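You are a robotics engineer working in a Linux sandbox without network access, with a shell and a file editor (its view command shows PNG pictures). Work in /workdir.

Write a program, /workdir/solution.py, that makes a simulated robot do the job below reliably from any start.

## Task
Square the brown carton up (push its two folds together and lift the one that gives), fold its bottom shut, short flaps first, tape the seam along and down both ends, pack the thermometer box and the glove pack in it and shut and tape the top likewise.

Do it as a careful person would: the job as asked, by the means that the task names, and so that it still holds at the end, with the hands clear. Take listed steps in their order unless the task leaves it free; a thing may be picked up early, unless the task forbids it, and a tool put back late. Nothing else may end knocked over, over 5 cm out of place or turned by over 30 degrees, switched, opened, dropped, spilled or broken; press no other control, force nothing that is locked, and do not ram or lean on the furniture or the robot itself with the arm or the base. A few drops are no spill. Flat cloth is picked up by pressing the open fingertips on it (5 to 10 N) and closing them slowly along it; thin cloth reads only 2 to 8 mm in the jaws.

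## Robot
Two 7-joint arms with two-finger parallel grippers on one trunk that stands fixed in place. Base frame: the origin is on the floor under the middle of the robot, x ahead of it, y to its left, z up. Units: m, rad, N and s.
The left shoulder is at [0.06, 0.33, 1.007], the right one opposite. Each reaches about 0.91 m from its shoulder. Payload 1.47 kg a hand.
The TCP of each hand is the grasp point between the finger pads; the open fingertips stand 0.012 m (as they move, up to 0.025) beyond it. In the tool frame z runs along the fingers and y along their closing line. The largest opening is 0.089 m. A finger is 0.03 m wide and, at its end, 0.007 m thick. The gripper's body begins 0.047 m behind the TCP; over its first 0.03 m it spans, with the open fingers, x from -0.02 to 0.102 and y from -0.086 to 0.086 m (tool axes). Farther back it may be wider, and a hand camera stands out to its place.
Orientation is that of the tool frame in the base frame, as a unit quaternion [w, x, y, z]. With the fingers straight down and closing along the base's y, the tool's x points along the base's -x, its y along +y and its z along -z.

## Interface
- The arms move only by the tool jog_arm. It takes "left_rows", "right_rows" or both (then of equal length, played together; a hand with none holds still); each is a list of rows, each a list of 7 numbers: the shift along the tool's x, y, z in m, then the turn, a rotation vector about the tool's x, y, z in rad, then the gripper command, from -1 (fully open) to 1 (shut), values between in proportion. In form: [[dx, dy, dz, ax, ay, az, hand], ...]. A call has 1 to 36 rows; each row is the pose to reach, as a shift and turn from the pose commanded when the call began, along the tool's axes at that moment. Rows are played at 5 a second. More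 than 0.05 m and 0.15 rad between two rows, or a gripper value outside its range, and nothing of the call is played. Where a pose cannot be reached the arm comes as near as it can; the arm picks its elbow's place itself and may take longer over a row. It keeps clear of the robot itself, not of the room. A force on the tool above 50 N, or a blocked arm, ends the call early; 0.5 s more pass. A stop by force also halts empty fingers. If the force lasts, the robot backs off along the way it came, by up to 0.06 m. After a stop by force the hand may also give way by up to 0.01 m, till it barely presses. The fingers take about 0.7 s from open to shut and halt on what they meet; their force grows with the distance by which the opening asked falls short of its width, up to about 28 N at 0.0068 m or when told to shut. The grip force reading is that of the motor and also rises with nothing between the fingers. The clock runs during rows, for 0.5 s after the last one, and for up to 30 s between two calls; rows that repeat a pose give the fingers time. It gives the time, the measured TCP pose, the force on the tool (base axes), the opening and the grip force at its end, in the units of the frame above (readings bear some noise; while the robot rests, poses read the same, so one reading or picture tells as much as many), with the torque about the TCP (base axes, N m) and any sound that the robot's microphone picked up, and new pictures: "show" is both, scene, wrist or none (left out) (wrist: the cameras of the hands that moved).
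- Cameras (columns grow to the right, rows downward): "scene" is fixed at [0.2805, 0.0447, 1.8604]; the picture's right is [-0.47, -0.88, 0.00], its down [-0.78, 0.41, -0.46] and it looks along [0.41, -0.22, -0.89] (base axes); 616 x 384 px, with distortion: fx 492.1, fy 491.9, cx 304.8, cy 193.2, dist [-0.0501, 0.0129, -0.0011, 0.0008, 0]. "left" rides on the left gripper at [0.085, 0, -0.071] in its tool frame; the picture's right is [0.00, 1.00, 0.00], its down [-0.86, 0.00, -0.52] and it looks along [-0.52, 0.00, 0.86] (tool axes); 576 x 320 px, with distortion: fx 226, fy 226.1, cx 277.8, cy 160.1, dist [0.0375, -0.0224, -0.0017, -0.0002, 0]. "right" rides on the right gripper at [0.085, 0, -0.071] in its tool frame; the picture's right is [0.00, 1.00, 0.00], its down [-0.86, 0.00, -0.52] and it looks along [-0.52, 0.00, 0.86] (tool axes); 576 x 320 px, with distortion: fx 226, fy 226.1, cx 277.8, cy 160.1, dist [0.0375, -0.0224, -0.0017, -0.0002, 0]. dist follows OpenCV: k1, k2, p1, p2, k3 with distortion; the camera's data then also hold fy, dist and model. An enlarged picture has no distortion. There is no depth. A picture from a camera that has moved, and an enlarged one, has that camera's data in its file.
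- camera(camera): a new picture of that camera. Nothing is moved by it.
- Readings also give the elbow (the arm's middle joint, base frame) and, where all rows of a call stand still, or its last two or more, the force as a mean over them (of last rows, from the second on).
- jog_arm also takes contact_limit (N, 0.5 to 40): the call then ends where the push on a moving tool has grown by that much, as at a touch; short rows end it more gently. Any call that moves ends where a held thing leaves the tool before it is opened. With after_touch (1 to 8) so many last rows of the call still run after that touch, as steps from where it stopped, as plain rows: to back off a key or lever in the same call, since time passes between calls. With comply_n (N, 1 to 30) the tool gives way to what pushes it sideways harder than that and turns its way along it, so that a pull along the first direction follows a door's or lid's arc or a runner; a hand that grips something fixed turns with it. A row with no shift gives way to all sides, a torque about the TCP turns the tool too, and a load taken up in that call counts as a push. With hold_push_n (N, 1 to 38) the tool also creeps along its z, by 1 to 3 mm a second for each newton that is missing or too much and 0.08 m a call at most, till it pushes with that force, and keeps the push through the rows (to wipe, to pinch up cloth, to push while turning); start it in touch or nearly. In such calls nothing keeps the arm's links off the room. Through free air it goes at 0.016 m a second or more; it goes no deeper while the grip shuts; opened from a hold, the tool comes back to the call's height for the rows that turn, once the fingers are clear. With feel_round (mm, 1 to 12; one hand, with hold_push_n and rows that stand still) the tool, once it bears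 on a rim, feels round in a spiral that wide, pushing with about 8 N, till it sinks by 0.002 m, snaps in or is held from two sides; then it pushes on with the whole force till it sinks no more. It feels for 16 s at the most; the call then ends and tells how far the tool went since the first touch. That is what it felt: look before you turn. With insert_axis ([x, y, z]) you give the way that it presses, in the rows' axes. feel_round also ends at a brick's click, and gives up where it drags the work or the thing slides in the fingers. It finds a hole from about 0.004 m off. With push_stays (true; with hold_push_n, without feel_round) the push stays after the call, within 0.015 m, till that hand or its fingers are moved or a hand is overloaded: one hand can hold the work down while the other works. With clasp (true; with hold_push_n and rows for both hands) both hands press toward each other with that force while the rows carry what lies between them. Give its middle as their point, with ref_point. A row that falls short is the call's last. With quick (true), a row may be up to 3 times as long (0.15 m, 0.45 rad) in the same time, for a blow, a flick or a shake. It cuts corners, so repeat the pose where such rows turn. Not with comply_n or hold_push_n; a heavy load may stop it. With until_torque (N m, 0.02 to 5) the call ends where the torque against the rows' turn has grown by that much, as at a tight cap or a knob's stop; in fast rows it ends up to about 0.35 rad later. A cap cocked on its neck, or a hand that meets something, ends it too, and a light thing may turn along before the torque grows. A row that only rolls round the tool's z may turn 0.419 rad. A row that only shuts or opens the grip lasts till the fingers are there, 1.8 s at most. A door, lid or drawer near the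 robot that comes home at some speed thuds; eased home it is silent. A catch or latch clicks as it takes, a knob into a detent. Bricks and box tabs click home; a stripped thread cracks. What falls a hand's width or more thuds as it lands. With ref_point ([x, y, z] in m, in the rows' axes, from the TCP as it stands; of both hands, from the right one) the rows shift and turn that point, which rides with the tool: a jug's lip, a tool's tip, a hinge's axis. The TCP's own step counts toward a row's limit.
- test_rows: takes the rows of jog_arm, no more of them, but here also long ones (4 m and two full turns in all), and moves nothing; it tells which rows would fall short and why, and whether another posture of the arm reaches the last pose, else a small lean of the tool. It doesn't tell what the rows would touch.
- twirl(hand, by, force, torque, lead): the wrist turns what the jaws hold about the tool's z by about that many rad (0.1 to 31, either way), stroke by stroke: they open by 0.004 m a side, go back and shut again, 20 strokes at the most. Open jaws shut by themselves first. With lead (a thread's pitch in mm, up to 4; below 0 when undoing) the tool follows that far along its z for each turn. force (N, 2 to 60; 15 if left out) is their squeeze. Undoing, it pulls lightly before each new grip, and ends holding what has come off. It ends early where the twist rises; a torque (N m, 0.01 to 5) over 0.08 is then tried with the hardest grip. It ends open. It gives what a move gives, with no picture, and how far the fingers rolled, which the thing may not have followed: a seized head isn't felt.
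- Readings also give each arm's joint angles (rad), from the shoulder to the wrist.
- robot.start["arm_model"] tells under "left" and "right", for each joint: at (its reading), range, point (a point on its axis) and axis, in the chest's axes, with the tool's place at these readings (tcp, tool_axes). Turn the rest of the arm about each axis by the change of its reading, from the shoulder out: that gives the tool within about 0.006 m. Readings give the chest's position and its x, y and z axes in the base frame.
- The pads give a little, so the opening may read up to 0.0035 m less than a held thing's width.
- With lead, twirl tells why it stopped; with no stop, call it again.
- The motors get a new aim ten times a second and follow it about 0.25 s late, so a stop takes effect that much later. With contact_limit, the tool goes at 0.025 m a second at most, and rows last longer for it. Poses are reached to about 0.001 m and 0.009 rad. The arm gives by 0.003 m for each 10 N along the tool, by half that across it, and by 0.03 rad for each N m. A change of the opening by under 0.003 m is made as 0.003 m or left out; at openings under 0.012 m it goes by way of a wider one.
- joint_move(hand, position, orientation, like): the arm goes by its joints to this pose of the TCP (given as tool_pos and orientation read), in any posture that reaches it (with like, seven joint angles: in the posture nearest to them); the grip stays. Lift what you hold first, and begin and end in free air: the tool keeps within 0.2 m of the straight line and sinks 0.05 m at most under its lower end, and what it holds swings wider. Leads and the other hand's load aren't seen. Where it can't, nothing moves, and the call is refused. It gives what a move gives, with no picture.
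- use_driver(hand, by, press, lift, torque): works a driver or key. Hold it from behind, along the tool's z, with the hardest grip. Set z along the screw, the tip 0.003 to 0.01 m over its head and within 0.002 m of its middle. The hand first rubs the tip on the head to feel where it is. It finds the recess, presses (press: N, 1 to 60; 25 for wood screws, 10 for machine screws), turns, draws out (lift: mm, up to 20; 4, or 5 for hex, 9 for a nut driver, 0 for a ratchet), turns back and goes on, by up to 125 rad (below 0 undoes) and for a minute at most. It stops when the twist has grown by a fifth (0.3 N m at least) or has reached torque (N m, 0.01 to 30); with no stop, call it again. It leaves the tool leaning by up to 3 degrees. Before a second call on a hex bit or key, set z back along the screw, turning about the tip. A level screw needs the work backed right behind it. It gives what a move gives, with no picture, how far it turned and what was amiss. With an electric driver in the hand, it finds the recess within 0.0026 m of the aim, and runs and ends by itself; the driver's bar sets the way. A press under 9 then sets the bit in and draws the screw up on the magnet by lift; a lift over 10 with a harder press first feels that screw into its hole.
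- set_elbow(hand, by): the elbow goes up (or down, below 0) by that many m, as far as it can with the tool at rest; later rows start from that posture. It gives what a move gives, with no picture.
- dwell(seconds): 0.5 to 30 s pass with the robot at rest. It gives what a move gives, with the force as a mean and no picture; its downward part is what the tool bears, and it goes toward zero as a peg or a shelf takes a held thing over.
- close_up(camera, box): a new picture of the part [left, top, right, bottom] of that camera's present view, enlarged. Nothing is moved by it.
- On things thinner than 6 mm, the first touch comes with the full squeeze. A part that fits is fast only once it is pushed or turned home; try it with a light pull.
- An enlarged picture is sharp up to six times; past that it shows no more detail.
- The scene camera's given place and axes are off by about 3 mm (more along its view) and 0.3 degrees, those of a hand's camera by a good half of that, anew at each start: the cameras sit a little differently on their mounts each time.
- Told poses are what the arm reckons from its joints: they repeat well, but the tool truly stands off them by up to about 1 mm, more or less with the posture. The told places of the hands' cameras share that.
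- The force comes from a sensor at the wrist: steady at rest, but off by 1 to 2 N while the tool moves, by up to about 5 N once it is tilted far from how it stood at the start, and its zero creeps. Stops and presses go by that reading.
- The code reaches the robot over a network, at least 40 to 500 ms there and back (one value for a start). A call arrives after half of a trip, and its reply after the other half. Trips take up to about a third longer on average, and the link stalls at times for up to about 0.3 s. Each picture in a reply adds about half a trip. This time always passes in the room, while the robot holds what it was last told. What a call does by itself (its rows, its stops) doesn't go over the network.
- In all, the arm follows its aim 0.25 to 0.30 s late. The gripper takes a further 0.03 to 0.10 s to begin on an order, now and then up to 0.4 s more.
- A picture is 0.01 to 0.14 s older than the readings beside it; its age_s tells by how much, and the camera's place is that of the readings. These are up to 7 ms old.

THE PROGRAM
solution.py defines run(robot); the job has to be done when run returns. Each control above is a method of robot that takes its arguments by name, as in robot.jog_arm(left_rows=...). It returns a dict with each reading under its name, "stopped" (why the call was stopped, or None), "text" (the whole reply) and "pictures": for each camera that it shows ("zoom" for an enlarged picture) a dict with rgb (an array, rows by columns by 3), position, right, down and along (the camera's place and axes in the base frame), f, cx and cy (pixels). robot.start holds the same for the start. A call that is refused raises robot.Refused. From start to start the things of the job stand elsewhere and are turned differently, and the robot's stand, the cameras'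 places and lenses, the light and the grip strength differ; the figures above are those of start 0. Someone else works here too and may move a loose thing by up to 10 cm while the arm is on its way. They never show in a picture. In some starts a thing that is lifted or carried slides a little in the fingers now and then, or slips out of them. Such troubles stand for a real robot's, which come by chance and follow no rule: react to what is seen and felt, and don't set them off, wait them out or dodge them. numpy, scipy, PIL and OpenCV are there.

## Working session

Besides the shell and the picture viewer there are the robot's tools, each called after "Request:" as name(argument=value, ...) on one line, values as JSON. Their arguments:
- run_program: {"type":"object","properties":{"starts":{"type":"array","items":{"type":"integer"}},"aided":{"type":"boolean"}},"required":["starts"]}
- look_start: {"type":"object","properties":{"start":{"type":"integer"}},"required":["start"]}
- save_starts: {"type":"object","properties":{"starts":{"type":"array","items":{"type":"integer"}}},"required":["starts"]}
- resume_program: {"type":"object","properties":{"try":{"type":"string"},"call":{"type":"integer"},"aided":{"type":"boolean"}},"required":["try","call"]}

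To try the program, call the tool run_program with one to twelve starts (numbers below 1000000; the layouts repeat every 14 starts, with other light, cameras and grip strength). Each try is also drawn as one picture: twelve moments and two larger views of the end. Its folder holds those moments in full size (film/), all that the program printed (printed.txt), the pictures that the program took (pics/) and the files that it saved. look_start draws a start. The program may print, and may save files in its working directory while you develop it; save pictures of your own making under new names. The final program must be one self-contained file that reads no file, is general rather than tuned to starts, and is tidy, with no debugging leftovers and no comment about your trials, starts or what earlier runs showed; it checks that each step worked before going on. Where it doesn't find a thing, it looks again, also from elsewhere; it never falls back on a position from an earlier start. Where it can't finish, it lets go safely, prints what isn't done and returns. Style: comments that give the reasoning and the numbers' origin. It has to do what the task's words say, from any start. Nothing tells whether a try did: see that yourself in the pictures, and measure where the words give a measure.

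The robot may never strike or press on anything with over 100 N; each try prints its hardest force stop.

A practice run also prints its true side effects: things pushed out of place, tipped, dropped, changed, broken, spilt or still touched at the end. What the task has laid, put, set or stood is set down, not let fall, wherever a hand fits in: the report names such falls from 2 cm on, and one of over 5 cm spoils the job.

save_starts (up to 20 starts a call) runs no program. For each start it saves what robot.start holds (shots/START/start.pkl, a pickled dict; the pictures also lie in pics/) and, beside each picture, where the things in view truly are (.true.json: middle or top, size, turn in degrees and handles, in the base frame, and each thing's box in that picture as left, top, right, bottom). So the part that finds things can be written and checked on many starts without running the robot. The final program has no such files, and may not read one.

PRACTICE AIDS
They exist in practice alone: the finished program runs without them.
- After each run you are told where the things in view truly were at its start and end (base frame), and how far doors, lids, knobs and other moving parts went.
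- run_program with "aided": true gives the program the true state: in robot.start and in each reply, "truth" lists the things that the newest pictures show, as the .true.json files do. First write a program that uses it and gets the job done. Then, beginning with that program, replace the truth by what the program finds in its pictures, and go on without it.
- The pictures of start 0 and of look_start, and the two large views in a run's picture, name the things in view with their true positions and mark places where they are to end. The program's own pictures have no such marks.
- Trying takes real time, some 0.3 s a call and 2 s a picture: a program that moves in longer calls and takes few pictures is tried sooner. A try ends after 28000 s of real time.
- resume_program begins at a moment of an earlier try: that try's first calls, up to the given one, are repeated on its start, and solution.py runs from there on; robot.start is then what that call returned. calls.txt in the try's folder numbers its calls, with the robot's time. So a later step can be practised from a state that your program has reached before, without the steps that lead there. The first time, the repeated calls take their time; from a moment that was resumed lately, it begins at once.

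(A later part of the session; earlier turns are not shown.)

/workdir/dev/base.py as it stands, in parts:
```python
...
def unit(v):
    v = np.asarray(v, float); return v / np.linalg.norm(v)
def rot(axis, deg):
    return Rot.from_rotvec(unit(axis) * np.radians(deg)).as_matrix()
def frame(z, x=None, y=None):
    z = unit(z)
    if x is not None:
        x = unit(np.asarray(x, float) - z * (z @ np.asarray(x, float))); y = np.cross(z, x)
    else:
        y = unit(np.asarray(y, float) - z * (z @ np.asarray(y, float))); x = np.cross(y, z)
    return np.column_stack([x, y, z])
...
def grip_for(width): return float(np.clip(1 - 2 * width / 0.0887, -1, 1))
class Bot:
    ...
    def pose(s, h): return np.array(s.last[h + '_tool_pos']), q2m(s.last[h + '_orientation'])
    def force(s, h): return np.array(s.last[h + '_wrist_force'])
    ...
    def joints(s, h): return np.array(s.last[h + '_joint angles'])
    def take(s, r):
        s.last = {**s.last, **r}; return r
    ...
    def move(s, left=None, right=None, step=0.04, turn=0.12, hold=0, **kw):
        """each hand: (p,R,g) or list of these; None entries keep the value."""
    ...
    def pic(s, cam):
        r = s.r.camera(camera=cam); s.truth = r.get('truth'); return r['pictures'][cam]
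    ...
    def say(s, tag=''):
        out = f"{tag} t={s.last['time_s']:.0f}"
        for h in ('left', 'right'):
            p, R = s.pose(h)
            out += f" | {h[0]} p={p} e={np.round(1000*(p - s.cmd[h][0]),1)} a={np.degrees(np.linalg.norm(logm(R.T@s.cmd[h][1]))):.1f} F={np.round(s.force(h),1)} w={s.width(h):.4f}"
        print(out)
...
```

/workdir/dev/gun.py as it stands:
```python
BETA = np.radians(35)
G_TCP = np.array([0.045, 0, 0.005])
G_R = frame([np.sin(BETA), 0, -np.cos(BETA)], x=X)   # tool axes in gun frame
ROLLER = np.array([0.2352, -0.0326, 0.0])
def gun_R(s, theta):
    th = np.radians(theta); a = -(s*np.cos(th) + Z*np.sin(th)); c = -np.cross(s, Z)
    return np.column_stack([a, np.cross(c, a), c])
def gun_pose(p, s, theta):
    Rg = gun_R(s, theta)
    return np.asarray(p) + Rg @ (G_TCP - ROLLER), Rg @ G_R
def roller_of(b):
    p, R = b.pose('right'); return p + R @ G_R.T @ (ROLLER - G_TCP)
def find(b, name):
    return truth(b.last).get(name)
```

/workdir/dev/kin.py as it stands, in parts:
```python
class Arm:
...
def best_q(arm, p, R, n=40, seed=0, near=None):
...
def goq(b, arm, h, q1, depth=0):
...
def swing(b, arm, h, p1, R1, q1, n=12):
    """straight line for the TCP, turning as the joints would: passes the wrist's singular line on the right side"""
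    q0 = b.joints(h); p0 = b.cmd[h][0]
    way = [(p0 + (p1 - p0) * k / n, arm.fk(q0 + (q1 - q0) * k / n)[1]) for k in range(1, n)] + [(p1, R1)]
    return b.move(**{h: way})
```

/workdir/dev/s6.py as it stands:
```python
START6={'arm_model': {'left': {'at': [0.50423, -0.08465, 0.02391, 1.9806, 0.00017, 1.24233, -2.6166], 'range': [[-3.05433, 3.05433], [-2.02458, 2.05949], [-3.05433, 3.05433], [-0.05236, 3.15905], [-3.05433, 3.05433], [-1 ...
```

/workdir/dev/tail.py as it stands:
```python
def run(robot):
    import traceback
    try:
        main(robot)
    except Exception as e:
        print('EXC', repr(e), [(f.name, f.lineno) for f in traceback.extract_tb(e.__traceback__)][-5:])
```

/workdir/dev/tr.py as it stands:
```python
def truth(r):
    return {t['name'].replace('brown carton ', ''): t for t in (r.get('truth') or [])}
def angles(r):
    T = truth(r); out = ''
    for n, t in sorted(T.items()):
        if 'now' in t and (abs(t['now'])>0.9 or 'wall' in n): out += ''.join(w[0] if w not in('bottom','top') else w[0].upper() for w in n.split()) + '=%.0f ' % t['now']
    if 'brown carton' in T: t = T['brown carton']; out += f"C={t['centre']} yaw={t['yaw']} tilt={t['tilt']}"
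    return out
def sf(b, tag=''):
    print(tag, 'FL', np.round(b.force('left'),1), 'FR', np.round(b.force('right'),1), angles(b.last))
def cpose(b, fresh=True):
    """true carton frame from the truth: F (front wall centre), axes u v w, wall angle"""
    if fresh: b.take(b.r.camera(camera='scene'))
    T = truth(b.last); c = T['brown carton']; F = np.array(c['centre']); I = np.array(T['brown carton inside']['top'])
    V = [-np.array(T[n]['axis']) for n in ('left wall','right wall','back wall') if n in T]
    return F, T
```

Request:
resume_program(try="021_start6", call=86, aided=true)

```text
start 6: the program ran to its end; ended at 246 s after 28 calls; force stops 0; side effects: pc carton front bottom is still touched; picture: runs/023_start6/film.png
truly, at the start (base frame, m): brown carton middle [0.618, -0.161, 0.722], turned -89.0 degrees; thermometer box middle [0.674, 0.044, 0.74], turned -2.0 degrees; brown carton inside top [0.574, -0.162, 0.793], turned -89.0 degrees; glove pack middle [0.681, 0.152, 0.739], turned 1.0 degrees; brown carton back bottom flap middle [0.535, -0.302, 0.731], turned to 0.0 degrees (shut 90.0, open 0.0); brown carton front bottom flap middle [0.532, -0.163, 0.722], turned to 0.0 degrees (shut 90.0, open 0.0); brown carton left bottom flap middle [0.535, -0.127, 0.728], turned to 0.0 degrees (shut 90.0, open 0.0); pleated filter middle [0.65, 0.25, 0.731], turned 180.0 degrees; brown carton back wall middle [0.621, -0.301, 0.731], turned to 178.0 degrees (shut 90.0, open 0.0); brown carton left wall middle [0.617, -0.126, 0.728], turned to 2.0 degrees (shut 90.0, open 0.0); pleated filter middle [0.65, 0.335, 0.731], turned 180.0 degrees; filter cover middle [0.745, 0.243, 0.732], turned 180.0 degrees; brown carton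 left top flap middle [0.7, -0.124, 0.728], turned to 0.0 degrees (shut 90.0, open 0.0)
truly, at the end (base frame, m): brown carton middle [0.654, -0.082, 0.842], turned 160.0 degrees; thermometer box middle [0.674, 0.044, 0.74], turned -2.0 degrees; brown carton inside top [0.635, -0.136, 0.904], turned 160.0 degrees; glove pack middle [0.681, 0.152, 0.739], turned 1.0 degrees; brown carton front bottom flap middle [0.665, -0.053, 0.922], turned to -14.4 degrees (shut 90.0, open 0.0); brown carton left bottom flap middle [0.711, -0.147, 0.938], turned to 8.4 degrees (shut 90.0, open 0.0); brown carton back bottom flap middle [0.569, -0.164, 0.96], turned to 0.7 degrees (shut 90.0, open 0.0); brown carton left wall middle [0.708, -0.17, 0.859], turned to 67.6 degrees (shut 90.0, open 0.0); brown carton right bottom flap middle [0.515, -0.077, 0.939], turned to 1.4 degrees (shut 90.0, open 0.0); brown carton right wall middle [0.507, -0.097, 0.86], turned to 67.6 degrees (shut 90.0, open 0.0); brown carton back wall middle [0.561, -0.185, 0.877], turned to 112.4 degrees (shut 90.0, open 0.0); brown carton front top flap middle [0.645, -0.107, 0.76], turned to 6.1 degrees (shut 90.0, open 0.0); brown carton left top flap middle [0.701, -0.191, 0.78], turned to -1.3 degrees (shut 90.0, open 0.0); brown carton right top flap middle [0.499, -0.117, 0.78], turned to -1.2 degrees (shut 90.0, open 0.0); brown carton back top flap middle [0.553, -0.207, 0.794], turned to 0.1 degrees (shut 90.0, open 0.0); filter cover middle [0.745, 0.243, 0.732], turned 180.0 degrees
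truly, parts that move: brown carton back bottom flap turns from 90 (shut) to 0 (open) degrees: 0 at the start, -0.5 to 0.7 on the way, 0.7 at the end; brown carton front bottom flap turns from 90 (shut) to 0 (open) degrees: 0 at the start, -28.4 to 0 on the way, -14.4 at the end; brown carton left bottom flap turns from 90 (shut) to 0 (open) degrees: 0 at the start, -1.4 to 23 on the way, 8.4 at the end; brown carton back wall turns from 90 (shut) to 0 (open) degrees: 178 at the start, 65.8 to 178 on the way, 112.4 at the end; brown carton left wall turns from 90 (shut) to 0 (open) degrees: 2 at the start, 2 to 114.2 on the way, 67.6 at the end; brown carton left top flap turns from 90 (shut) to 0 (open) degrees: 0 at the start, -8 to 0.5 on the way, -1.3 at the end; brown carton right bottom flap turns from 90 (shut) to 0 (open) degrees: -0 at the start, -0 to 5.3 on the way, 1.4 at the end; brown carton right wall turns from 90 (shut) to 0 (open) degrees: 84.7 at the start, 52.7 to 114.2 on the way, 67.6 at the end
 FL [0.3 0.  0.1] FR [-0.9 -0.1  0. ] bw=96 fBf=-1 lBf=-1 lw=84 rw=84 C=[0.658, -0.069, 0.841] yaw=160.0 tilt=90
lpinch t=205 | l p=[ 0.6577 -0.0694  0.9411] e=[-0.3 -0.4  0.1] a=0.2 F=[0.4 0.2 0.1] w=0.0035 | r p=[ 0.565  -0.1871  0.9369] e=[0.1 0.  0.1] a=0.3 F=[-0.8 -0.3 -0.5] w=0.0035
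bent FL [ 1.1 -0.3  1.8] FR [-0.6  0.4  1.3] bw=97 fBf=-28 lBf=-1 lw=83 rw=83 C=[0.659, -0.069, 0.841] yaw=160.0 tilt=90
let go FL [ 0.5 -0.1  0. ] FR [-0.6 -0.3  0. ] bw=106 fBf=-14 fTf=-1 lBf=-1 lw=74 rw=74 C=[0.654, -0.082, 0.84] yaw=160.0 tilt=74
-0.01 0.055 [-0.1  0.6 -0.2] bw=100 fBf=-14 fTf=-1 lBf=-1 lw=80 rw=80 C=[0.654, -0.082, 0.842] yaw=160.0 tilt=75
0.02 0.05 [ 0.9 -0.   0. ] bw=83 fBf=-15 fTf=-1 lBf=-1 lw=97 rw=97 C=[0.654, -0.082, 0.842] yaw=161.0 tilt=75
0.035 0.03 [ 1.1 -0.   0.5] bw=72 fBf=-16 fTf=-1 lBf=-1 lw=108 rBf=1 rw=108 C=[0.655, -0.081, 0.841] yaw=161.0 tilt=77
0.035 0.003 [-0.1  3.5  9.5] bw=69 fBf=-20 fTf=7 lBf=-1 lw=111 rBf=3 rw=111 C=[0.657, -0.075, 0.839] yaw=160.0 tilt=81
0.035 -0.015 [-0.4  6.9 19.7] bw=67 fBf=-23 fTf=17 lBf=-1 lw=113 rBf=5 rTf=-4 rw=113 C=[0.658, -0.071, 0.837] yaw=160.0 tilt=85
0.033 -0.03 [ 2.4 13.1 39.8] bw=66 fBf=-23 fTf=18 lBf=-1 lw=114 rBf=4 rTf=-5 rw=114 C=[0.659, -0.071, 0.836] yaw=160.0 tilt=85
rest FL [ 0.2 -0.3  0. ] FR [0.2 0.  0.3] bw=93 fBf=-14 fTf=5 lBf=-1 lw=87 rBf=1 rTf=-1 rw=87 C=[0.654, -0.083, 0.842] yaw=160.0 tilt=74
-0.01 0.055 [ 0.3  0.4 -0.1] bw=97 fBf=-14 fTf=5 lw=83 rBf=1 rTf=-1 rw=83 C=[0.654, -0.083, 0.842] yaw=160.0 tilt=74
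0.02 0.05 [0.2 0.3 0.4] bw=112 fBf=-16 fTf=5 lBf=2 lw=68 rBf=1 rTf=-1 rw=68 C=[0.654, -0.081, 0.841] yaw=160.0 tilt=76
0.035 0.03 [1.1 0.3 0.6] bw=124 fBf=-18 fTf=5 lBf=4 lw=56 rBf=1 rTf=-1 rw=56 C=[0.655, -0.08, 0.841] yaw=160.0 tilt=78
0.035 0.003 [-0.1  0.7  9.7] bw=126 fBf=-19 fTf=7 lBf=10 lTf=-2 lw=54 rBf=1 rTf=-1 rw=54 C=[0.655, -0.078, 0.839] yaw=160.0 tilt=80
0.035 -0.015 [-3.8  1.9 15.2] bw=127 fBf=-21 fTf=12 lBf=19 lTf=-5 lw=53 rBf=1 rTf=-1 rw=53 C=[0.656, -0.076, 0.838] yaw=161.0 tilt=82
0.033 -0.03 [-11.1   3.1  26.7] bw=126 fBf=-21 fTf=18 lBf=23 lTf=-8 lw=54 rBf=1 rTf=-1 rw=54 C=[0.658, -0.072, 0.837] yaw=161.0 tilt=83
rest FL [ 0.3  0.  -0.2] FR [-0.1  0.   0.2] bw=112 fBf=-14 fTf=6 lBf=8 lTf=-1 lw=68 rBf=1 rTf=-1 rw=68 C=[0.654, -0.082, 0.842] yaw=160.0 tilt=75
```

```bash
cd /workdir/dev; cat >> base.py <<'E'
def about(pose, c, axis, deg):
    Q=rot(axis,deg); return c+Q@(pose[0]-c), Q@pose[1]
def lean(out, deg, cam):
    """tool pointing down, its wrist leaning by deg toward `out`, camera toward `cam`"""
    a=np.radians(deg); return frame(-Z*np.cos(a)-unit(out)*np.sin(a), x=cam)
E
cat > e12.py <<'E'
def main(robot):
    b = Bot(robot); A = {h:Arm(START6, h) for h in ('left','right')}
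    b.move(left=(b.cmd['left'][0]-0.1*b.cmd['left'][1][:,2]+0.05*Z,)); b.move(left=(b.cmd['left'][0]+0.15*Y,))
    b.take(robot.camera(camera='scene')); T=truth(b.last)
    C0=(np.array(T['brown carton']['centre'])+T['back wall']['centre'])/2; C=np.array([0.63,-0.115,C0[2]])
    p,R=about(b.cmd['right'],C0,Z,-12); p=p+C-C0
    b.move(right=[(b.cmd['right'][0]+0.01*Z,),(p+0.01*Z,R),(p+0.001*Z,)],step=0.02)
    b.move(right=(None,None,grip_for(0.03)),hold=2); b.move(right=(b.cmd['right'][0]-0.1*b.cmd['right'][1][:,2]+0.05*Z,))
    b.take(robot.camera(camera='scene')); T=truth(b.last); sf(b)
    C=(np.array(T['brown carton']['centre'])+T['back wall']['centre'])/2; C[2]=0.8415
    s=rot(Z,T['brown carton']['yaw']-2)@X; n=np.cross(s,-Z)
    Rs={'left':lean(s,15,s),'right':lean(-s,12,-s)}; E={'left':1,'right':-1}
    def P(h,x,z): return C+E[h]*(0.1068-x)*s+(0.048+z)*Z-Rs[h]@np.array([0,0,0.025])
    for h in E: 
        q=best_q(A[h],P(h,-0.06,0.15),Rs[h]); print(h,q); goq(b,A[h],h,q)
    b.move(**{h:(P(h,-0.05,0.05),Rs[h],1) for h in E},hold=2); f0={h:b.force(h) for h in E}
    for x,z in ((-0.015,0.05),(0.0,0.048),(0.015,0.042),(0.03,0.03),(0.04,0.015),(0.045,0.0),(0.047,-0.015),(0.045,-0.03)):
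        b.move(**{h:(P(h,x,z),) for h in E},step=0.01,hold=2); print(x,z,*[np.round([(b.force(h)-f0[h])@k for k in (E[h]*s,n,Z)],1) for h in E],angles(b.last))
        if max(np.linalg.norm(b.force(h)) for h in E)>15: break
    b.move(**{h:(P(h,0.04,0.11),) for h in E},step=0.02,hold=2); b.take(robot.camera(camera='scene')); sf(b,'rest')
    b.pic('right'); b.pic('left')
E
./mk.sh base.py kin.py tr.py gun.py s6.py e12.py tail.py
```

```text
(no output)
```

Request:
resume_program(try="021_start6", call=86, aided=true)

```text
start 6: the program ran to its end; ended at 215 s after 12 calls; force stops 0; side effects: none; picture: runs/024_start6/film.png
truly, at the start (base frame, m): brown carton middle [0.618, -0.161, 0.722], turned -89.0 degrees; thermometer box middle [0.674, 0.044, 0.74], turned -2.0 degrees; brown carton inside top [0.574, -0.162, 0.793], turned -89.0 degrees; glove pack middle [0.681, 0.152, 0.739], turned 1.0 degrees; brown carton back bottom flap middle [0.535, -0.302, 0.731], turned to 0.0 degrees (shut 90.0, open 0.0); brown carton front bottom flap middle [0.532, -0.163, 0.722], turned to 0.0 degrees (shut 90.0, open 0.0); brown carton left bottom flap middle [0.535, -0.127, 0.728], turned to 0.0 degrees (shut 90.0, open 0.0); pleated filter middle [0.65, 0.25, 0.731], turned 180.0 degrees; brown carton back wall middle [0.621, -0.301, 0.731], turned to 178.0 degrees (shut 90.0, open 0.0); brown carton left wall middle [0.617, -0.126, 0.728], turned to 2.0 degrees (shut 90.0, open 0.0); pleated filter middle [0.65, 0.335, 0.731], turned 180.0 degrees; filter cover middle [0.745, 0.243, 0.732], turned 180.0 degrees; brown carton left top flap middle [0.7, -0.124, 0.728], turned to 0.0 degrees (shut 90.0, open 0.0)
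truly, at the end (base frame, m): brown carton middle [0.674, -0.061, 0.841], turned 148.0 degrees; thermometer box middle [0.674, 0.044, 0.74], turned -2.0 degrees; brown carton inside top [0.636, -0.121, 0.886], turned 148.0 degrees; glove pack middle [0.681, 0.152, 0.739], turned 1.0 degrees; brown carton right bottom flap middle [0.539, -0.06, 0.924], turned to -0.0 degrees (shut 90.0, open 0.0); brown carton back bottom flap middle [0.584, -0.174, 0.928], turned to -0.7 degrees (shut 90.0, open 0.0); brown carton front bottom flap middle [0.674, -0.06, 0.928], turned to -1.3 degrees (shut 90.0, open 0.0); brown carton right wall middle [0.539, -0.06, 0.841], turned to 83.3 degrees (shut 90.0, open 0.0); brown carton back wall middle [0.585, -0.173, 0.841], turned to 96.7 degrees (shut 90.0, open 0.0); brown carton left bottom flap middle [0.72, -0.174, 0.924], turned to -1.4 degrees (shut 90.0, open 0.0); brown carton left wall middle [0.72, -0.174, 0.841], turned to 83.3 degrees (shut 90.0, open 0.0); brown carton right top flap middle [0.539, -0.06, 0.759], turned to -0.0 degrees (shut 90.0, open 0.0); brown carton back top flap middle [0.585, -0.173, 0.755], turned to 0.1 degrees (shut 90.0, open 0.0); brown carton front top flap middle [0.674, -0.061, 0.755], turned to 0.4 degrees (shut 90.0, open 0.0); brown carton left top flap middle [0.72, -0.174, 0.759], turned to 0.0 degrees (shut 90.0, open 0.0); pleated filter middle [0.65, 0.25, 0.731], turned 180.0 degrees
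truly, parts that move: brown carton back bottom flap turns from 90 (shut) to 0 (open) degrees: 0 at the start, -0.7 to 0 on the way, -0.7 at the end; brown carton front bottom flap turns from 90 (shut) to 0 (open) degrees: 0 at the start, -1.3 to 0 on the way, -1.3 at the end; brown carton left bottom flap turns from 90 (shut) to 0 (open) degrees: 0 at the start, -1.4 to 0 on the way, -1.4 at the end; brown carton back wall turns from 90 (shut) to 0 (open) degrees: 178 at the start, 95.3 to 178 on the way, 96.7 at the end; brown carton left wall turns from 90 (shut) to 0 (open) degrees: 2 at the start, 2 to 84.7 on the way, 83.3 at the end; brown carton left top flap turns from 90 (shut) to 0 (open) degrees: 0 at the start, 0 to 0 on the way, 0 at the end; brown carton right bottom flap turns from 90 (shut) to 0 (open) degrees: -0 at the start, -0 to -0 on the way, -0 at the end; brown carton right wall turns from 90 (shut) to 0 (open) degrees: 84.7 at the start, 83.3 to 84.7 on the way, 83.3 at the end
 FL [ 0.3 -0.1  0. ] FR [-0.2 -0.4  0.3] bw=97 fBf=-1 lBf=-1 lw=83 rw=83 C=[0.674, -0.061, 0.841] yaw=148.0 tilt=90
left [-0.4107  0.0889  1.1512  1.7979 -0.134   1.0507 -2.9543]
refused left [ 0.4859 -0.0202  1.0636] it found no way there; nothing moved
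refused left [ 0.4859 -0.0202  1.0636] it found no way there; nothing moved
refused left [ 0.4859 -0.0202  1.0636] it found no way there; nothing moved
EXC Refused('it found no way there; nothing moved') [('goq', 153), ('goq', 148), ('jmove', 71), ('call', 67), ('_answer', 53)]
```

```bash
cd /workdir/dev; tail -14 ../runs/024_start6/calls.txt | tr '\n' ';'; python3 - <<'E'
s=open('e12.py').read()
s=s.replace("    for h in E: \n","    for h in ('right','left'): \n")
i=s.index("    b.move(left=(b.cmd['left'][0]-0.1*"); j=s.index("    b.take(robot.camera(camera='scene')); T=truth(b.last); sf(b)")
open('e13.py','w').write(s[:i]+s[j:])
E
./mk.sh base.py kin.py tr.py gun.py s6.py e13.py tail.py
```

```text
82 182.2 s jog_arm;83 183.9 s jog_arm;84 184.2 s camera;85 195.1 s dwell;86 196.4 s jog_arm;87 198.9 s jog_arm;88 201.4 s jog_arm;89 201.7 s camera;90 204.1 s jog_arm;91 205.8 s jog_arm;92 207.4 s jog_arm;93 207.8 s camera;94 211.9 s joint_move;95 214.2 s joint_move;
```

Request:
resume_program(try="024_start6", call=92, aided=true)

```text
start 6: the program ran to its end; ended at 208 s after 1 calls; force stops 0; side effects: none; picture: runs/025_start6/film.png
truly, at the start (base frame, m): brown carton middle [0.618, -0.161, 0.722], turned -89.0 degrees; thermometer box middle [0.674, 0.044, 0.74], turned -2.0 degrees; brown carton inside top [0.574, -0.162, 0.793], turned -89.0 degrees; glove pack middle [0.681, 0.152, 0.739], turned 1.0 degrees; brown carton back bottom flap middle [0.535, -0.302, 0.731], turned to 0.0 degrees (shut 90.0, open 0.0); brown carton front bottom flap middle [0.532, -0.163, 0.722], turned to 0.0 degrees (shut 90.0, open 0.0); brown carton left bottom flap middle [0.535, -0.127, 0.728], turned to 0.0 degrees (shut 90.0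, open 0.0); pleated filter middle [0.65, 0.25, 0.731], turned 180.0 degrees; brown carton back wall middle [0.621, -0.301, 0.731], turned to 178.0 degrees (shut 90.0, open 0.0); brown carton left wall middle [0.617, -0.126, 0.728], turned to 2.0 degrees (shut 90.0, open 0.0); pleated filter middle [0.65, 0.335, 0.731], turned 180.0 degrees; filter cover middle [0.745, 0.243, 0.732], turned 180.0 degrees; brown carton left top flap middle [0.7, -0.124, 0.728], turned to 0.0 degrees (shut 90.0, open 0.0)
truly, at the end (base frame, m): brown carton middle [0.674, -0.061, 0.841], turned 148.0 degrees; thermometer box middle [0.674, 0.044, 0.74], turned -2.0 degrees; brown carton inside top [0.636, -0.121, 0.886], turned 148.0 degrees; glove pack middle [0.681, 0.152, 0.739], turned 1.0 degrees; brown carton right bottom flap middle [0.539, -0.06, 0.924], turned to -0.0 degrees (shut 90.0, open 0.0); brown carton back bottom flap middle [0.584, -0.174, 0.928], turned to -0.7 degrees (shut 90.0, open 0.0); brown carton front bottom flap middle [0.674, -0.06, 0.928], turned to -1.3 degrees (shut 90.0, open 0.0); brown carton right wall middle [0.539, -0.06, 0.841], turned to 83.3 degrees (shut 90.0, open 0.0); brown carton back wall middle [0.585, -0.173, 0.841], turned to 96.7 degrees (shut 90.0, open 0.0); brown carton left bottom flap middle [0.72, -0.174, 0.924], turned to -1.4 degrees (shut 90.0, open 0.0); brown carton left wall middle [0.72, -0.174, 0.841], turned to 83.3 degrees (shut 90.0, open 0.0); brown carton right top flap middle [0.539, -0.06, 0.759], turned to -0.0 degrees (shut 90.0, open 0.0); brown carton back top flap middle [0.585, -0.173, 0.755], turned to 0.1 degrees (shut 90.0, open 0.0); brown carton front top flap middle [0.674, -0.061, 0.755], turned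 to 0.4 degrees (shut 90.0, open 0.0); brown carton left top flap middle [0.72, -0.174, 0.759], turned to 0.0 degrees (shut 90.0, open 0.0); filter cover middle [0.745, 0.243, 0.732], turned 180.0 degrees
truly, parts that move: brown carton back bottom flap turns from 90 (shut) to 0 (open) degrees: 0 at the start, -0.7 to 0 on the way, -0.7 at the end; brown carton front bottom flap turns from 90 (shut) to 0 (open) degrees: 0 at the start, -1.3 to 0 on the way, -1.3 at the end; brown carton left bottom flap turns from 90 (shut) to 0 (open) degrees: 0 at the start, -1.4 to 0 on the way, -1.4 at the end; brown carton back wall turns from 90 (shut) to 0 (open) degrees: 178 at the start, 95.3 to 178 on the way, 96.7 at the end; brown carton left wall turns from 90 (shut) to 0 (open) degrees: 2 at the start, 2 to 84.7 on the way, 83.3 at the end; brown carton left top flap turns from 90 (shut) to 0 (open) degrees: 0 at the start, 0 to 0 on the way, 0 at the end; brown carton right bottom flap turns from 90 (shut) to 0 (open) degrees: -0 at the start, -0 to -0 on the way, -0 at the end; brown carton right wall turns from 90 (shut) to 0 (open) degrees: 84.7 at the start, 83.3 to 84.7 on the way, 83.3 at the end
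 FL [ 0.3 -0.1  0. ] FR [-0.2 -0.4  0.3] bw=97 fBf=-1 lBf=-1 lw=83 rw=83 C=[0.674, -0.061, 0.841] yaw=148.0 tilt=90
right None
EXC TypeError("unsupported operand type(s) for -: 'NoneType' and 'float'") [('run', 208), ('main', 198), ('goq', 146), ('fk', 114)]
```

```bash
cd /workdir; cat > tmp/t2.py <<'E'
exec(open('/workdir/dev/off.py').read())
C=np.array([.63,-.117,.8415]); s=rot(Z,146)@X
for lr in (0,-10):
  for cam in (1,-1):
    R=lean(-s,lr,cam*s)
    for x,z in ((-.05,.1),(-.04,.05),(.045,-.03)):
        p=C-(0.1068-x)*s+(0.048+z)*Z-R@np.array([0,0,.025]); print(lr,cam,x,best_q(A['right'],p,R,n=15))
for cam in (1,-1):
    R=lean(s,25,cam*s)
    for x,z in ((-.05,.1),(-.04,.05),(.045,-.03)):
        p=C+(0.1068-x)*s+(0.048+z)*Z-R@np.array([0,0,.025]); print('L',cam,x,best_q(A['left'],p,R,n=15))
E
python3 tmp/t2.py
```

```text
0 1 -0.05 None
0 1 -0.04 None
0 1 0.045 [ 0.2215  0.688   0.0855  1.3045 -0.0595  1.1516 -2.2368]
0 -1 -0.05 None
0 -1 -0.04 None
0 -1 0.045 [ 0.152   0.694   0.1878  1.3039 -0.1309  1.1555  0.9431]
-10 1 -0.05 None
-10 1 -0.04 [ 0.2265  0.7933  0.0124  0.9332 -0.1424  1.2989 -2.2837]
-10 1 0.045 [ 0.2569  0.5886  0.0906  1.4987 -0.2312  0.9623 -2.0954]
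-10 -1 -0.05 None
-10 -1 -0.04 [ 0.3006  0.796  -0.1323  0.9347 -0.0326  1.2941  0.8135]
-10 -1 0.045 [ 0.2672  0.588   0.0773  1.4993 -0.2223  0.9609  1.0413]
L 1 -0.05 [-0.8635 -0.2945  1.4773  2.0755  0.4152  0.685   2.9543]
L 1 -0.04 [ 0.4663  0.0735  0.2284  2.1352 -0.12    0.5032 -2.9518]
L 1 0.045 [ 0.1756  0.5222  0.549   1.831  -0.6115  0.4787 -2.6356]
L -1 -0.05 [ 0.2923 -0.0196  0.4031  2.0904 -0.061   0.6359  0.145 ]
L -1 -0.04 [ 0.286   0.0782  0.4108  2.1344 -0.1486  0.505   0.2102]
L -1 0.045 [ 0.5328  0.4545  0.1521  1.8586 -0.2366  0.4063  0.2593]
```

```bash
cd /workdir/dev; python3 - <<'E'
s=open('e12.py').read()
s=s.replace("    for h in E: \n","    for h in ('right','left'): \n")
i=s.index("    b.move(left=(b.cmd['left'][0]-0.1*"); j=s.index("    b.take(robot.camera(camera='scene')); T=truth(b.last)\n")
s=s[:i]+s[j:]
s=s.replace("C=np.array([0.63,-0.115,C0[2]])","C=np.array([0.60,-0.15,C0[2]])").replace("C0,Z,-12)","C0,Z,-60)").replace("lean(s,15,s)","lean(s,25,s)").replace("lean(-s,12,-s)","lean(-s,15,-s)").replace("P(h,-0.06,0.15)","P(h,-0.06,0.13)")
open('e13.py','w').write(s)
E
./mk.sh base.py kin.py tr.py gun.py s6.py e13.py tail.py; cd ..; cat > tmp/t2.py <<'E'
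exec(open('/workdir/dev/off.py').read())
C=np.array([.60,-.15,.8415]); s=rot(Z,98)@X
for h,e,l in (('right',-1,15),('left',1,25)):
    R=lean(e*s,l,e*s)
    for x,z in ((-.06,.13),(-.04,.05),(.045,-.03)):
        p=C+e*(0.1068-x)*s+(0.048+z)*Z-R@np.array([0,0,.025]); print(h,x,best_q(A[h],p,R,n=15))
E
python3 tmp/t2.py
```

```text
right -0.06 [-0.086   0.3495 -0.0073  1.3783  0.2582  1.4787  1.3055]
right -0.04 [-0.1019  0.3488  0.0629  1.6084  0.2494  1.243   1.3009]
right 0.045 [0.0697 0.3915 0.0474 1.7875 0.2926 0.9902 1.3796]
left -0.06 [0.3194 0.2225 0.1016 1.6513 0.397  1.0637 1.9679]
left -0.04 [0.1751 0.3212 0.3165 1.7651 0.3465 0.8454 1.9726]
left 0.045 [0.3969 0.5798 0.2245 1.6171 0.3242 0.6919 2.0554]
```

Request:
resume_program(try="024_start6", call=89, aided=true)

```text
start 6: the program ran to its end; ended at 235 s after 20 calls; force stops 0; side effects: none; picture: runs/026_start6/film.png
truly, at the start (base frame, m): brown carton middle [0.618, -0.161, 0.722], turned -89.0 degrees; thermometer box middle [0.674, 0.044, 0.74], turned -2.0 degrees; brown carton inside top [0.574, -0.162, 0.793], turned -89.0 degrees; glove pack middle [0.681, 0.152, 0.739], turned 1.0 degrees; brown carton back bottom flap middle [0.535, -0.302, 0.731], turned to 0.0 degrees (shut 90.0, open 0.0); brown carton front bottom flap middle [0.532, -0.163, 0.722], turned to 0.0 degrees (shut 90.0, open 0.0); brown carton left bottom flap middle [0.535, -0.127, 0.728], turned to 0.0 degrees (shut 90.0, open 0.0); pleated filter middle [0.65, 0.25, 0.731], turned 180.0 degrees; brown carton back wall middle [0.621, -0.301, 0.731], turned to 178.0 degrees (shut 90.0, open 0.0); brown carton left wall middle [0.617, -0.126, 0.728], turned to 2.0 degrees (shut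 90.0, open 0.0); pleated filter middle [0.65, 0.335, 0.731], turned 180.0 degrees; filter cover middle [0.745, 0.243, 0.732], turned 180.0 degrees; brown carton left top flap middle [0.7, -0.124, 0.728], turned to 0.0 degrees (shut 90.0, open 0.0)
truly, at the end (base frame, m): brown carton middle [0.669, -0.147, 0.841], turned 97.0 degrees; brown carton inside top [0.598, -0.156, 0.886], turned 97.0 degrees; glove pack middle [0.681, 0.152, 0.739], turned 1.0 degrees; brown carton right bottom flap middle [0.587, -0.081, 0.899], turned to 72.7 degrees (shut 90.0, open 0.0); brown carton left bottom flap middle [0.608, -0.225, 0.9], turned to 70.5 degrees (shut 90.0, open 0.0); brown carton front bottom flap middle [0.67, -0.147, 0.928], turned to -1.4 degrees (shut 90.0, open 0.0); brown carton back bottom flap middle [0.525, -0.159, 0.928], turned to -1.5 degrees (shut 90.0, open 0.0); brown carton right wall middle [0.584, -0.047, 0.841], turned to 87.3 degrees (shut 90.0, open 0.0); brown carton left wall middle [0.611, -0.259, 0.841], turned to 87.3 degrees (shut 90.0, open 0.0); brown carton back wall middle [0.526, -0.159, 0.841], turned to 92.7 degrees (shut 90.0, open 0.0); brown carton right top flap middle [0.584, -0.047, 0.759], turned to -0.0 degrees (shut 90.0, open 0.0); brown carton left top flap middle [0.611, -0.259, 0.759], turned to 0.0 degrees (shut 90.0, open 0.0); brown carton back top flap middle [0.527, -0.159, 0.755], turned to 1.0 degrees (shut 90.0, open 0.0); brown carton front top flap middle [0.669, -0.147, 0.755], turned to 0.4 degrees (shut 90.0, open 0.0); pleated filter middle [0.65, 0.25, 0.731], turned 180.0 degrees
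truly, parts that move: brown carton back bottom flap turns from 90 (shut) to 0 (open) degrees: 0 at the start, -2.6 to 0 on the way, -1.5 at the end; brown carton front bottom flap turns from 90 (shut) to 0 (open) degrees: 0 at the start, -3 to 0 on the way, -1.4 at the end; brown carton left bottom flap turns from 90 (shut) to 0 (open) degrees: 0 at the start, -1.4 to 133.9 on the way, 70.5 at the end; brown carton back wall turns from 90 (shut) to 0 (open) degrees: 178 at the start, 92.7 to 178 on the way, 92.7 at the end; brown carton left wall turns from 90 (shut) to 0 (open) degrees: 2 at the start, 2 to 87.3 on the way, 87.3 at the end; brown carton left top flap turns from 90 (shut) to 0 (open) degrees: 0 at the start, 0 to 0 on the way, 0 at the end; brown carton right bottom flap turns from 90 (shut) to 0 (open) degrees: -0 at the start, -0 to 137.4 on the way, 72.7 at the end; brown carton right wall turns from 90 (shut) to 0 (open) degrees: 84.7 at the start, 81.9 to 87.3 on the way, 87.3 at the end
 FL [ 0.3 -0.2  0.1] FR [0.5 0.  1.3] bw=98 fBf=-1 lBf=-1 lw=82 rw=82 C=[0.67, -0.151, 0.841] yaw=100.0 tilt=90
right [-0.0733  0.3425 -0.0314  1.3884  0.2656  1.4788  1.294 ]
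left [0.2218 0.2241 0.2209 1.6565 0.3647 1.051  1.994 ]
-0.015 0.05 [0.  0.1 0.3] [ 0.  -0.1  0.2] bw=98 fBf=-1 lw=82 rw=82 C=[0.67, -0.15, 0.841] yaw=100.0 tilt=90
0.0 0.048 [3.7 0.8 0.8] [ 3.8 -0.6  1.2] bw=98 fBf=-1 lBf=13 lw=82 rBf=13 rw=82 C=[0.67, -0.151, 0.841] yaw=99.0 tilt=90
0.015 0.042 [4.1 0.1 1.7] [ 3.8 -0.9  1.9] bw=97 fBf=-1 lBf=29 lw=83 rBf=29 rw=83 C=[0.67, -0.151, 0.841] yaw=98.0 tilt=90
0.03 0.03 [3.7 0.1 2.8] [3.6 0.8 3.6] bBf=-2 bw=96 fBf=-2 lBf=48 lw=84 rBf=48 rw=84 C=[0.67, -0.15, 0.841] yaw=98.0 tilt=90
0.04 0.015 [ 3.7 -0.2  4.4] [4.2 1.  4.1] bBf=-3 bw=94 fBf=-3 lBf=66 lw=86 rBf=65 rw=86 C=[0.671, -0.149, 0.841] yaw=97.0 tilt=90
0.045 0.0 [ 2.1 -1.3  5.8] [2.3 0.5 5.7] bBf=-2 bw=93 fBf=-1 lBf=89 lw=87 rBf=93 rw=87 C=[0.671, -0.148, 0.841] yaw=97.0 tilt=90
0.047 -0.015 [-1.  -1.2  3.9] [0.1 0.3 4.8] bBf=-2 bw=93 fBf=-1 lBf=114 lw=87 rBf=119 rw=87 C=[0.671, -0.148, 0.841] yaw=97.0 tilt=90
0.045 -0.03 [-1.6 -0.6  3.4] [-1.3 -0.3  3.6] bBf=-2 bw=93 fBf=-1 lBf=134 lw=87 rBf=137 rw=87 C=[0.671, -0.148, 0.841] yaw=97.0 tilt=90
rest FL [ 0.3 -0.2  0. ] FR [-0.1 -0.1 -0.1] bBf=-2 bTf=1 bw=93 fBf=-1 lBf=70 lw=87 rBf=73 rw=87 C=[0.669, -0.147, 0.841] yaw=97.0 tilt=90
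```

```bash
cd /workdir/dev; tail -4 ../runs/026_start6/calls.txt | tr '\n' ';'; cat > e14.py <<'E'
def main(robot):
    b = Bot(robot); A = {h:Arm(START6, h) for h in ('left','right')}
    b.take(robot.camera(camera='scene')); T=truth(b.last)
    C=(np.array(T['brown carton']['centre'])+T['back wall']['centre'])/2; C[2]=0.8415
    s=rot(Z,T['brown carton']['yaw'])@X; n=np.cross(s,-Z)
    Rs={'left':lean(s,45,s),'right':lean(-s,45,-s)}; E={'left':1,'right':-1}
    def P(h,x,z,t=0.005): return C+E[h]*((0.072-x)*n+t*s)+(0.052+z)*Z-Rs[h]@np.array([0.016,0,0.025])
    b.move(**{h:[(P(h,-0.035,0.12,0.04),Rs[h],1),(P(h,-0.035,0.045),)] for h in E},hold=2); f0={h:b.force(h) for h in E}; b.say()
    for x,z in ((-0.01,0.045),(0.0,0.045),(0.01,0.042),(0.02,0.036),(0.03,0.026),(0.038,0.014),(0.042,0.004),(0.042,0.0),(0.042,-0.003)):
        b.move(**{h:(P(h,x,z),) for h in E},step=0.01,hold=2); print(x,z,*[np.round([(b.force(h)-f0[h])@k for k in (s,E[h]*n,Z)],1) for h in E],angles(b.last)[:-45])
        if max(np.linalg.norm(b.force(h)) for h in E)>20: break
    b.say(); b.pic('scene'); b.pic('right'); b.pic('left')
E
./mk.sh base.py kin.py tr.py gun.py s6.py e14.py tail.py
```

```text
106 233.9 s jog_arm;107 234.2 s camera;108 234.7 s camera;109 235.1 s camera;
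```

Request:
resume_program(try="026_start6", call=106, aided=true)

```text
start 6: the program ran to its end; ended at 244 s after 8 calls; force stops 0; side effects: pc carton back bottom is still touched; pc carton front bottom is still touched; picture: runs/027_start6/film.png
truly, at the start (base frame, m): brown carton middle [0.618, -0.161, 0.722], turned -89.0 degrees; thermometer box middle [0.674, 0.044, 0.74], turned -2.0 degrees; brown carton inside top [0.574, -0.162, 0.793], turned -89.0 degrees; glove pack middle [0.681, 0.152, 0.739], turned 1.0 degrees; brown carton back bottom flap middle [0.535, -0.302, 0.731], turned to 0.0 degrees (shut 90.0, open 0.0); brown carton front bottom flap middle [0.532, -0.163, 0.722], turned to 0.0 degrees (shut 90.0, open 0.0); brown carton left bottom flap middle [0.535, -0.127, 0.728], turned to 0.0 degrees (shut 90.0, open 0.0); pleated filter middle [0.65, 0.25, 0.731], turned 180.0 degrees; brown carton back wall middle [0.621, -0.301, 0.731], turned to 178.0 degrees (shut 90.0, open 0.0); brown carton left wall middle [0.617, -0.126, 0.728], turned to 2.0 degrees (shut 90.0, open 0.0); pleated filter middle [0.65, 0.335, 0.731], turned 180.0 degrees; filter cover middle [0.745, 0.243, 0.732], turned 180.0 degrees; brown carton left top flap middle [0.7, -0.124, 0.728], turned to 0.0 degrees (shut 90.0, open 0.0)
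truly, at the end (base frame, m): brown carton middle [0.667, -0.152, 0.844], turned 96.0 degrees; thermometer box middle [0.674, 0.044, 0.74], turned -2.0 degrees; brown carton inside top [0.594, -0.159, 0.888], turned 96.0 degrees; glove pack middle [0.681, 0.152, 0.739], turned 1.0 degrees; brown carton back bottom flap middle [0.528, -0.166, 0.927], turned to 9.6 degrees (shut 90.0, open 0.0); brown carton front bottom flap middle [0.659, -0.153, 0.93], turned to 9.7 degrees (shut 90.0, open 0.0); brown carton right bottom flap middle [0.587, -0.087, 0.9], turned to 72.6 degrees (shut 90.0, open 0.0); brown carton left bottom flap middle [0.601, -0.232, 0.901], turned to 71.5 degrees (shut 90.0, open 0.0); brown carton back wall middle [0.524, -0.166, 0.841], turned to 90.1 degrees (shut 90.0, open 0.0); brown carton right wall middle [0.584, -0.053, 0.843], turned to 89.9 degrees (shut 90.0, open 0.0); brown carton back top flap middle [0.526, -0.166, 0.755], turned to 0.9 degrees (shut 90.0, open 0.0); brown carton front top flap middle [0.668, -0.152, 0.758], turned to 0.4 degrees (shut 90.0, open 0.0); carton leaflet middle [1.048, -0.176, 0.853], turned -94.0 degrees
truly, parts that move: brown carton back bottom flap turns from 90 (shut) to 0 (open) degrees: 0 at the start, -2.6 to 9.6 on the way, 9.6 at the end; brown carton front bottom flap turns from 90 (shut) to 0 (open) degrees: 0 at the start, -3 to 9.7 on the way, 9.7 at the end; brown carton left bottom flap turns from 90 (shut) to 0 (open) degrees: 0 at the start, -1.4 to 133.9 on the way, 71.5 at the end; brown carton back wall turns from 90 (shut) to 0 (open) degrees: 178 at the start, 90.1 to 178 on the way, 90.1 at the end; brown carton left wall turns from 90 (shut) to 0 (open) degrees: 2 at the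 start, 2 to 89.9 on the way, 89.9 at the end; brown carton left top flap turns from 90 (shut) to 0 (open) degrees: 0 at the start, 0 to 0 on the way, 0 at the end; brown carton right bottom flap turns from 90 (shut) to 0 (open) degrees: -0 at the start, -0 to 137.4 on the way, 72.6 at the end; brown carton right wall turns from 90 (shut) to 0 (open) degrees: 84.7 at the start, 81.9 to 89.9 on the way, 89.9 at the end
 t=237 | l p=[ 0.4898 -0.1541  0.9672] e=[-0.1  0.7 -0.3] a=0.2 F=[ 0.4 -0.4 -0.1] w=0.0000 | r p=[ 0.7049 -0.1508  0.9674] e=[-0.2  0.4 -0.1] a=0.2 F=[-0.6 -0.9 -0.7] w=0.0000
-0.01 0.045 [ 0.5  2.3 -0.4] [0.1 2.  0. ] bBf=4 bTf=1 bw=92 fBf=4 lBf=71 lw=88 rBf=73 rw
0.0 0.045 [0.3 9.7 0.8] [-0.  10.  -0.4] bBf=9 bw=90 fBf=9 lBf=71 lw=90 rBf=73 rw
0.01 0.042 [ 4.4 24.9  6.2] [-1.2 25.2  0.9] bBf=9 bw=90 fBf=10 lBf=71 lw=90 rBf=73 rw
 t=242 | l p=[ 0.5163 -0.1586  0.9664] e=[-18.3  -9.3   1.9] a=2.1 F=[-24.8   0.9   6.1] w=0.0000 | r p=[ 0.6692 -0.1597  0.9697] e=[ 8.8 -3.   5.2] a=1.9 F=[24.6  1.   0.2] w=0.0000
```

```bash
cd /workdir/dev
cat > e15.py <<'E'
def main(robot):
    b = Bot(robot); A = {h:Arm(START6, h) for h in ('left','right')}
    b.take(robot.camera(camera='scene')); T=truth(b.last)
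    C=(np.array(T['brown carton']['centre'])+T['back wall']['centre'])/2; C[2]=0.8415
    s=rot(Z,T['brown carton']['yaw']-1)@X; n=np.cross(s,-Z)
    def rep(tag): print(tag,*[np.round([(b.force(h)-f0[h])@k for k in (s,n,Z)],1) for h in ('left','right')],angles(b.last))
    RR=lean(n,0,-n); RL=lean(n,50,n)
    PL=lambda x,z: C+(0.072-x)*n+(0.052+z)*Z-RL@np.array([0.0,0,0.023])
    b.move(left=(b.cmd['left'][0]+0.06*n+0.03*s,))
    b.move(left=[(PL(-0.08,0.12)+0.06*s,RL,grip_for(0.04)),(PL(-0.05,0.058),)]); print(b.joints('left'))
    H=C-0.025*n+(0.048+0.012)*Z
    b.move(right=[(H+0.12*Z,RR,-1),(H+0.035*Z,)],hold=2); f0={h:b.force(h) for h in ('left','right')}
    b.move(right=(H-0.008*Z,),step=0.01,hold=2); rep('hold')
    for x,z in ((-0.012,0.058),(-0.002,0.052),(0.008,0.044),(0.018,0.034),(0.027,0.022),(0.033,0.014),(0.035,0.009)):
        b.move(left=(PL(x,z),),step=0.01,hold=2); rep((x,z))
        if b.force('left')[2]>20: break
    b.say(); b.pic('scene'); b.pic('right'); b.pic('left')
    b.move(right=(H+0.12*Z,),step=0.02,hold=2); rep('up')
    PR=lambda x,z: C-(0.072-x)*n+(0.052+z)*Z-RR@np.array([-0.016,0,0.023])
    b.move(right=[(PR(-0.025,0.1),RR,grip_for(0.04)),(PR(-0.02,0.055),)])
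    for x,z in ((0.0,0.052),(0.01,0.044),(0.02,0.034),(0.03,0.022),(0.035,0.01),(0.036,0.003),(0.036,0.0)):
        b.move(right=(PR(x,z),),step=0.01,hold=2); rep((x,z))
    b.say(); b.pic('scene'); b.pic('right'); b.pic('left')
E
./mk.sh base.py kin.py tr.py gun.py s6.py e15.py tail.py
```

```text
(no output)
```

Request:
resume_program(try="026_start6", call=106, aided=true)

```text
start 6: the program ran to its end; ended at 282 s after 27 calls; force stops 0; side effects: none; picture: runs/028_start6/film.png
truly, at the start (base frame, m): brown carton middle [0.618, -0.161, 0.722], turned -89.0 degrees; thermometer box middle [0.674, 0.044, 0.74], turned -2.0 degrees; brown carton inside top [0.574, -0.162, 0.793], turned -89.0 degrees; glove pack middle [0.681, 0.152, 0.739], turned 1.0 degrees; brown carton back bottom flap middle [0.535, -0.302, 0.731], turned to 0.0 degrees (shut 90.0, open 0.0); brown carton front bottom flap middle [0.532, -0.163, 0.722], turned to 0.0 degrees (shut 90.0, open 0.0); brown carton left bottom flap middle [0.535, -0.127, 0.728], turned to 0.0 degrees (shut 90.0, open 0.0); pleated filter middle [0.65, 0.25, 0.731], turned 180.0 degrees; brown carton back wall middle [0.621, -0.301, 0.731], turned to 178.0 degrees (shut 90.0, open 0.0); brown carton left wall middle [0.617, -0.126, 0.728], turned to 2.0 degrees (shut 90.0, open 0.0); pleated filter middle [0.65, 0.335, 0.731], turned 180.0 degrees; filter cover middle [0.745, 0.243, 0.732], turned 180.0 degrees; brown carton left top flap middle [0.7, -0.124, 0.728], turned to 0.0 degrees (shut 90.0, open 0.0)
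truly, at the end (base frame, m): brown carton middle [0.628, -0.147, 0.841], turned 87.0 degrees; thermometer box middle [0.674, 0.044, 0.74], turned -2.0 degrees; brown carton inside top [0.556, -0.144, 0.886], turned 87.0 degrees; glove pack middle [0.681, 0.152, 0.739], turned 1.0 degrees; brown carton front bottom flap middle [0.627, -0.147, 0.928], turned to 1.2 degrees (shut 90.0, open 0.0); brown carton back bottom flap middle [0.485, -0.134, 0.928], turned to -0.2 degrees (shut 90.0, open 0.0); brown carton right bottom flap middle [0.559, -0.068, 0.899], turned to 72.6 degrees (shut 90.0, open 0.0); brown carton left bottom flap middle [0.554, -0.214, 0.9], turned to 71.2 degrees (shut 90.0, open 0.0); brown carton back wall middle [0.485, -0.134, 0.841], turned to 92.6 degrees (shut 90.0, open 0.0); brown carton right wall middle [0.562, -0.034, 0.841], turned to 87.4 degrees (shut 90.0, open 0.0); brown carton front top flap middle [0.628, -0.147, 0.755], turned to -0.7 degrees (shut 90.0, open 0.0); carton leaflet middle [1.048, -0.176, 0.853], turned -94.0 degrees; pleated filter middle [0.65, 0.25, 0.731], turned 180.0 degrees; filter cover middle [0.745, 0.243, 0.732], turned 180.0 degrees
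truly, parts that move: brown carton back bottom flap turns from 90 (shut) to 0 (open) degrees: 0 at the start, -1.5 to 14.9 on the way, -0.2 at the end; brown carton front bottom flap turns from 90 (shut) to 0 (open) degrees: 0 at the start, -1.4 to 4.3 on the way, 1.2 at the end; brown carton left bottom flap turns from 90 (shut) to 0 (open) degrees: 0 at the start, 0 to 97.9 on the way, 71.2 at the end; brown carton back wall turns from 90 (shut) to 0 (open) degrees: 178 at the start, 91.8 to 178 on the way, 92.6 at the end; brown carton left wall turns from 90 (shut) to 0 (open) degrees: 2 at the start, 2 to 87.3 on the way, 87.2 at the end; brown carton left top flap turns from 90 (shut) to 0 (open) degrees: 0 at the start, 0 to 0 on the way, 0 at the end; brown carton right bottom flap turns from 90 (shut) to 0 (open) degrees: 72.7 at the start, 72.6 to 98.4 on the way, 72.6 at the end; brown carton right wall turns from 90 (shut) to 0 (open) degrees: 87.3 at the start, 87.2 to 88.2 on the way, 87.4 at the end
 lBf=98 lw=87 rBf=98 rw=87 C=[0.669, -0.148, 0.841] yaw=97.0 tilt=90
(-0.012, 0.058) [ 0.1 -0.1 -0.1] [-0.1 -0.2  2. ] bBf=-1 bTf=1 bw=93 fBf=-1 lBf=98 lw=87 rBf=98 rw=87 C=[0.669, -0.148, 0.841] yaw=97.0 tilt=90
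(-0.002, 0.052) [0.2 0.2 0. ] [-0.2 -0.1  1.6] bBf=-1 bTf=1 bw=93 fBf=-1 lBf=98 lw=87 rBf=98 rw=87 C=[0.669, -0.148, 0.841] yaw=97.0 tilt=90
(0.008, 0.044) [0.1 0.2 0.2] [-0.4 -0.1  1.7] bBf=-1 bTf=1 bw=93 fBf=-1 lBf=98 lw=87 rBf=98 rw=87 C=[0.669, -0.148, 0.841] yaw=97.0 tilt=90
(0.018, 0.034) [ 0.   0.1 -0.1] [-0.2 -0.1  1.8] bBf=-1 bTf=1 bw=93 fBf=-1 lBf=98 lw=87 rBf=98 rw=87 C=[0.669, -0.148, 0.841] yaw=97.0 tilt=90
(0.027, 0.022) [0.5 1.5 4.3] [-0.2 -1.2  1.7] bBf=4 bTf=1 bw=93 fBf=-1 lBf=98 lw=87 rBf=98 rw=87 C=[0.669, -0.147, 0.841] yaw=97.0 tilt=90
(0.033, 0.014) [0.2 1.5 9.6] [-0.2 -1.3  1.7] bBf=10 bw=93 fBf=-1 lBf=98 lw=87 rBf=98 rw=87 C=[0.67, -0.147, 0.841] yaw=97.0 tilt=90
(0.035, 0.009) [-0.1  1.1 15.1] [-0.2 -1.   1.6] bBf=11 bw=93 fBf=-1 lBf=98 lw=87 rBf=98 rw=87 C=[0.67, -0.147, 0.841] yaw=97.0 tilt=90
 t=260 | l p=[ 0.5275 -0.1169  0.9808] e=[-15.7  41.8  63.5] a=25.4 F=[-0.7 -0.3 15. ] w=0.0417 | r p=[ 0.6221 -0.1495  0.8939] e=[-0.3  0.9  0.4] a=0.2 F=[1.  0.  2.1] w=0.0889
up [-0.1  0.9 15. ] [ 0.2  0.1 -0.3] bBf=11 bw=93 fBf=-1 fTf=1 rBf=87 rw=87 C=[0.67, -0.147, 0.841] yaw=97.0 tilt=90
(0.0, 0.052) [ 0.   1.3 15. ] [ 1.1 -2.2  0.6] bBf=12 bTf=1 bw=93 fBf=1 rBf=87 rw=87 C=[0.669, -0.147, 0.841] yaw=97.0 tilt=90
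(0.01, 0.044) [ 1.8  6.5 13.9] [ 0.4 -7.9  4.3] bBf=14 bTf=5 bw=92 fBf=4 fTf=-2 rBf=85 rw=88 C=[0.664, -0.146, 0.841] yaw=97.0 tilt=90
(0.02, 0.034) [ 2.  13.5 14.1] [ -2.6 -16.    9.6] bBf=14 bTf=9 bw=92 fBf=4 fTf=-6 rBf=85 rw=88 C=[0.659, -0.147, 0.841] yaw=97.0 tilt=90
(0.03, 0.022) [ 3.6 21.6 12.8] [ -7.3 -25.5  13.4] bBf=15 bTf=13 bw=92 fBf=4 fTf=-10 rBf=85 rw=88 C=[0.654, -0.147, 0.841] yaw=97.0 tilt=90
STOP stopped in row 4 (left hand): the held thing left the tool; the comman
(0.035, 0.01) [-0.1  0.1  0.1] [ 0.3 -0.  -0.5] bTf=2 bw=93 fBf=1 rBf=73 rw=87 C=[0.628, -0.147, 0.841] yaw=87.0 tilt=90
(0.036, 0.003) [-0.2  0.   0.2] [ 0.1 -0.2 -0.2] bTf=2 bw=93 fBf=1 rBf=73 rw=87 C=[0.628, -0.147, 0.841] yaw=87.0 tilt=90
(0.036, 0.0) [-0.2  0.   0. ] [-0.1  0.2 -0.3] bTf=2 bw=93 fBf=1 rBf=73 rw=87 C=[0.628, -0.147, 0.841] yaw=87.0 tilt=90
 t=280 | l p=[ 0.5268 -0.1161  0.9678] e=[-16.4  42.6  50.5] a=25.5 F=[ 0.4 -0.3 -0.1] w=0.0406 | r p=[ 0.6488 -0.1479  0.9163] e=[-0.4 -0.3 -0.2] a=0.1 F=[-0.2  0.   0.2] w=0.0386
```

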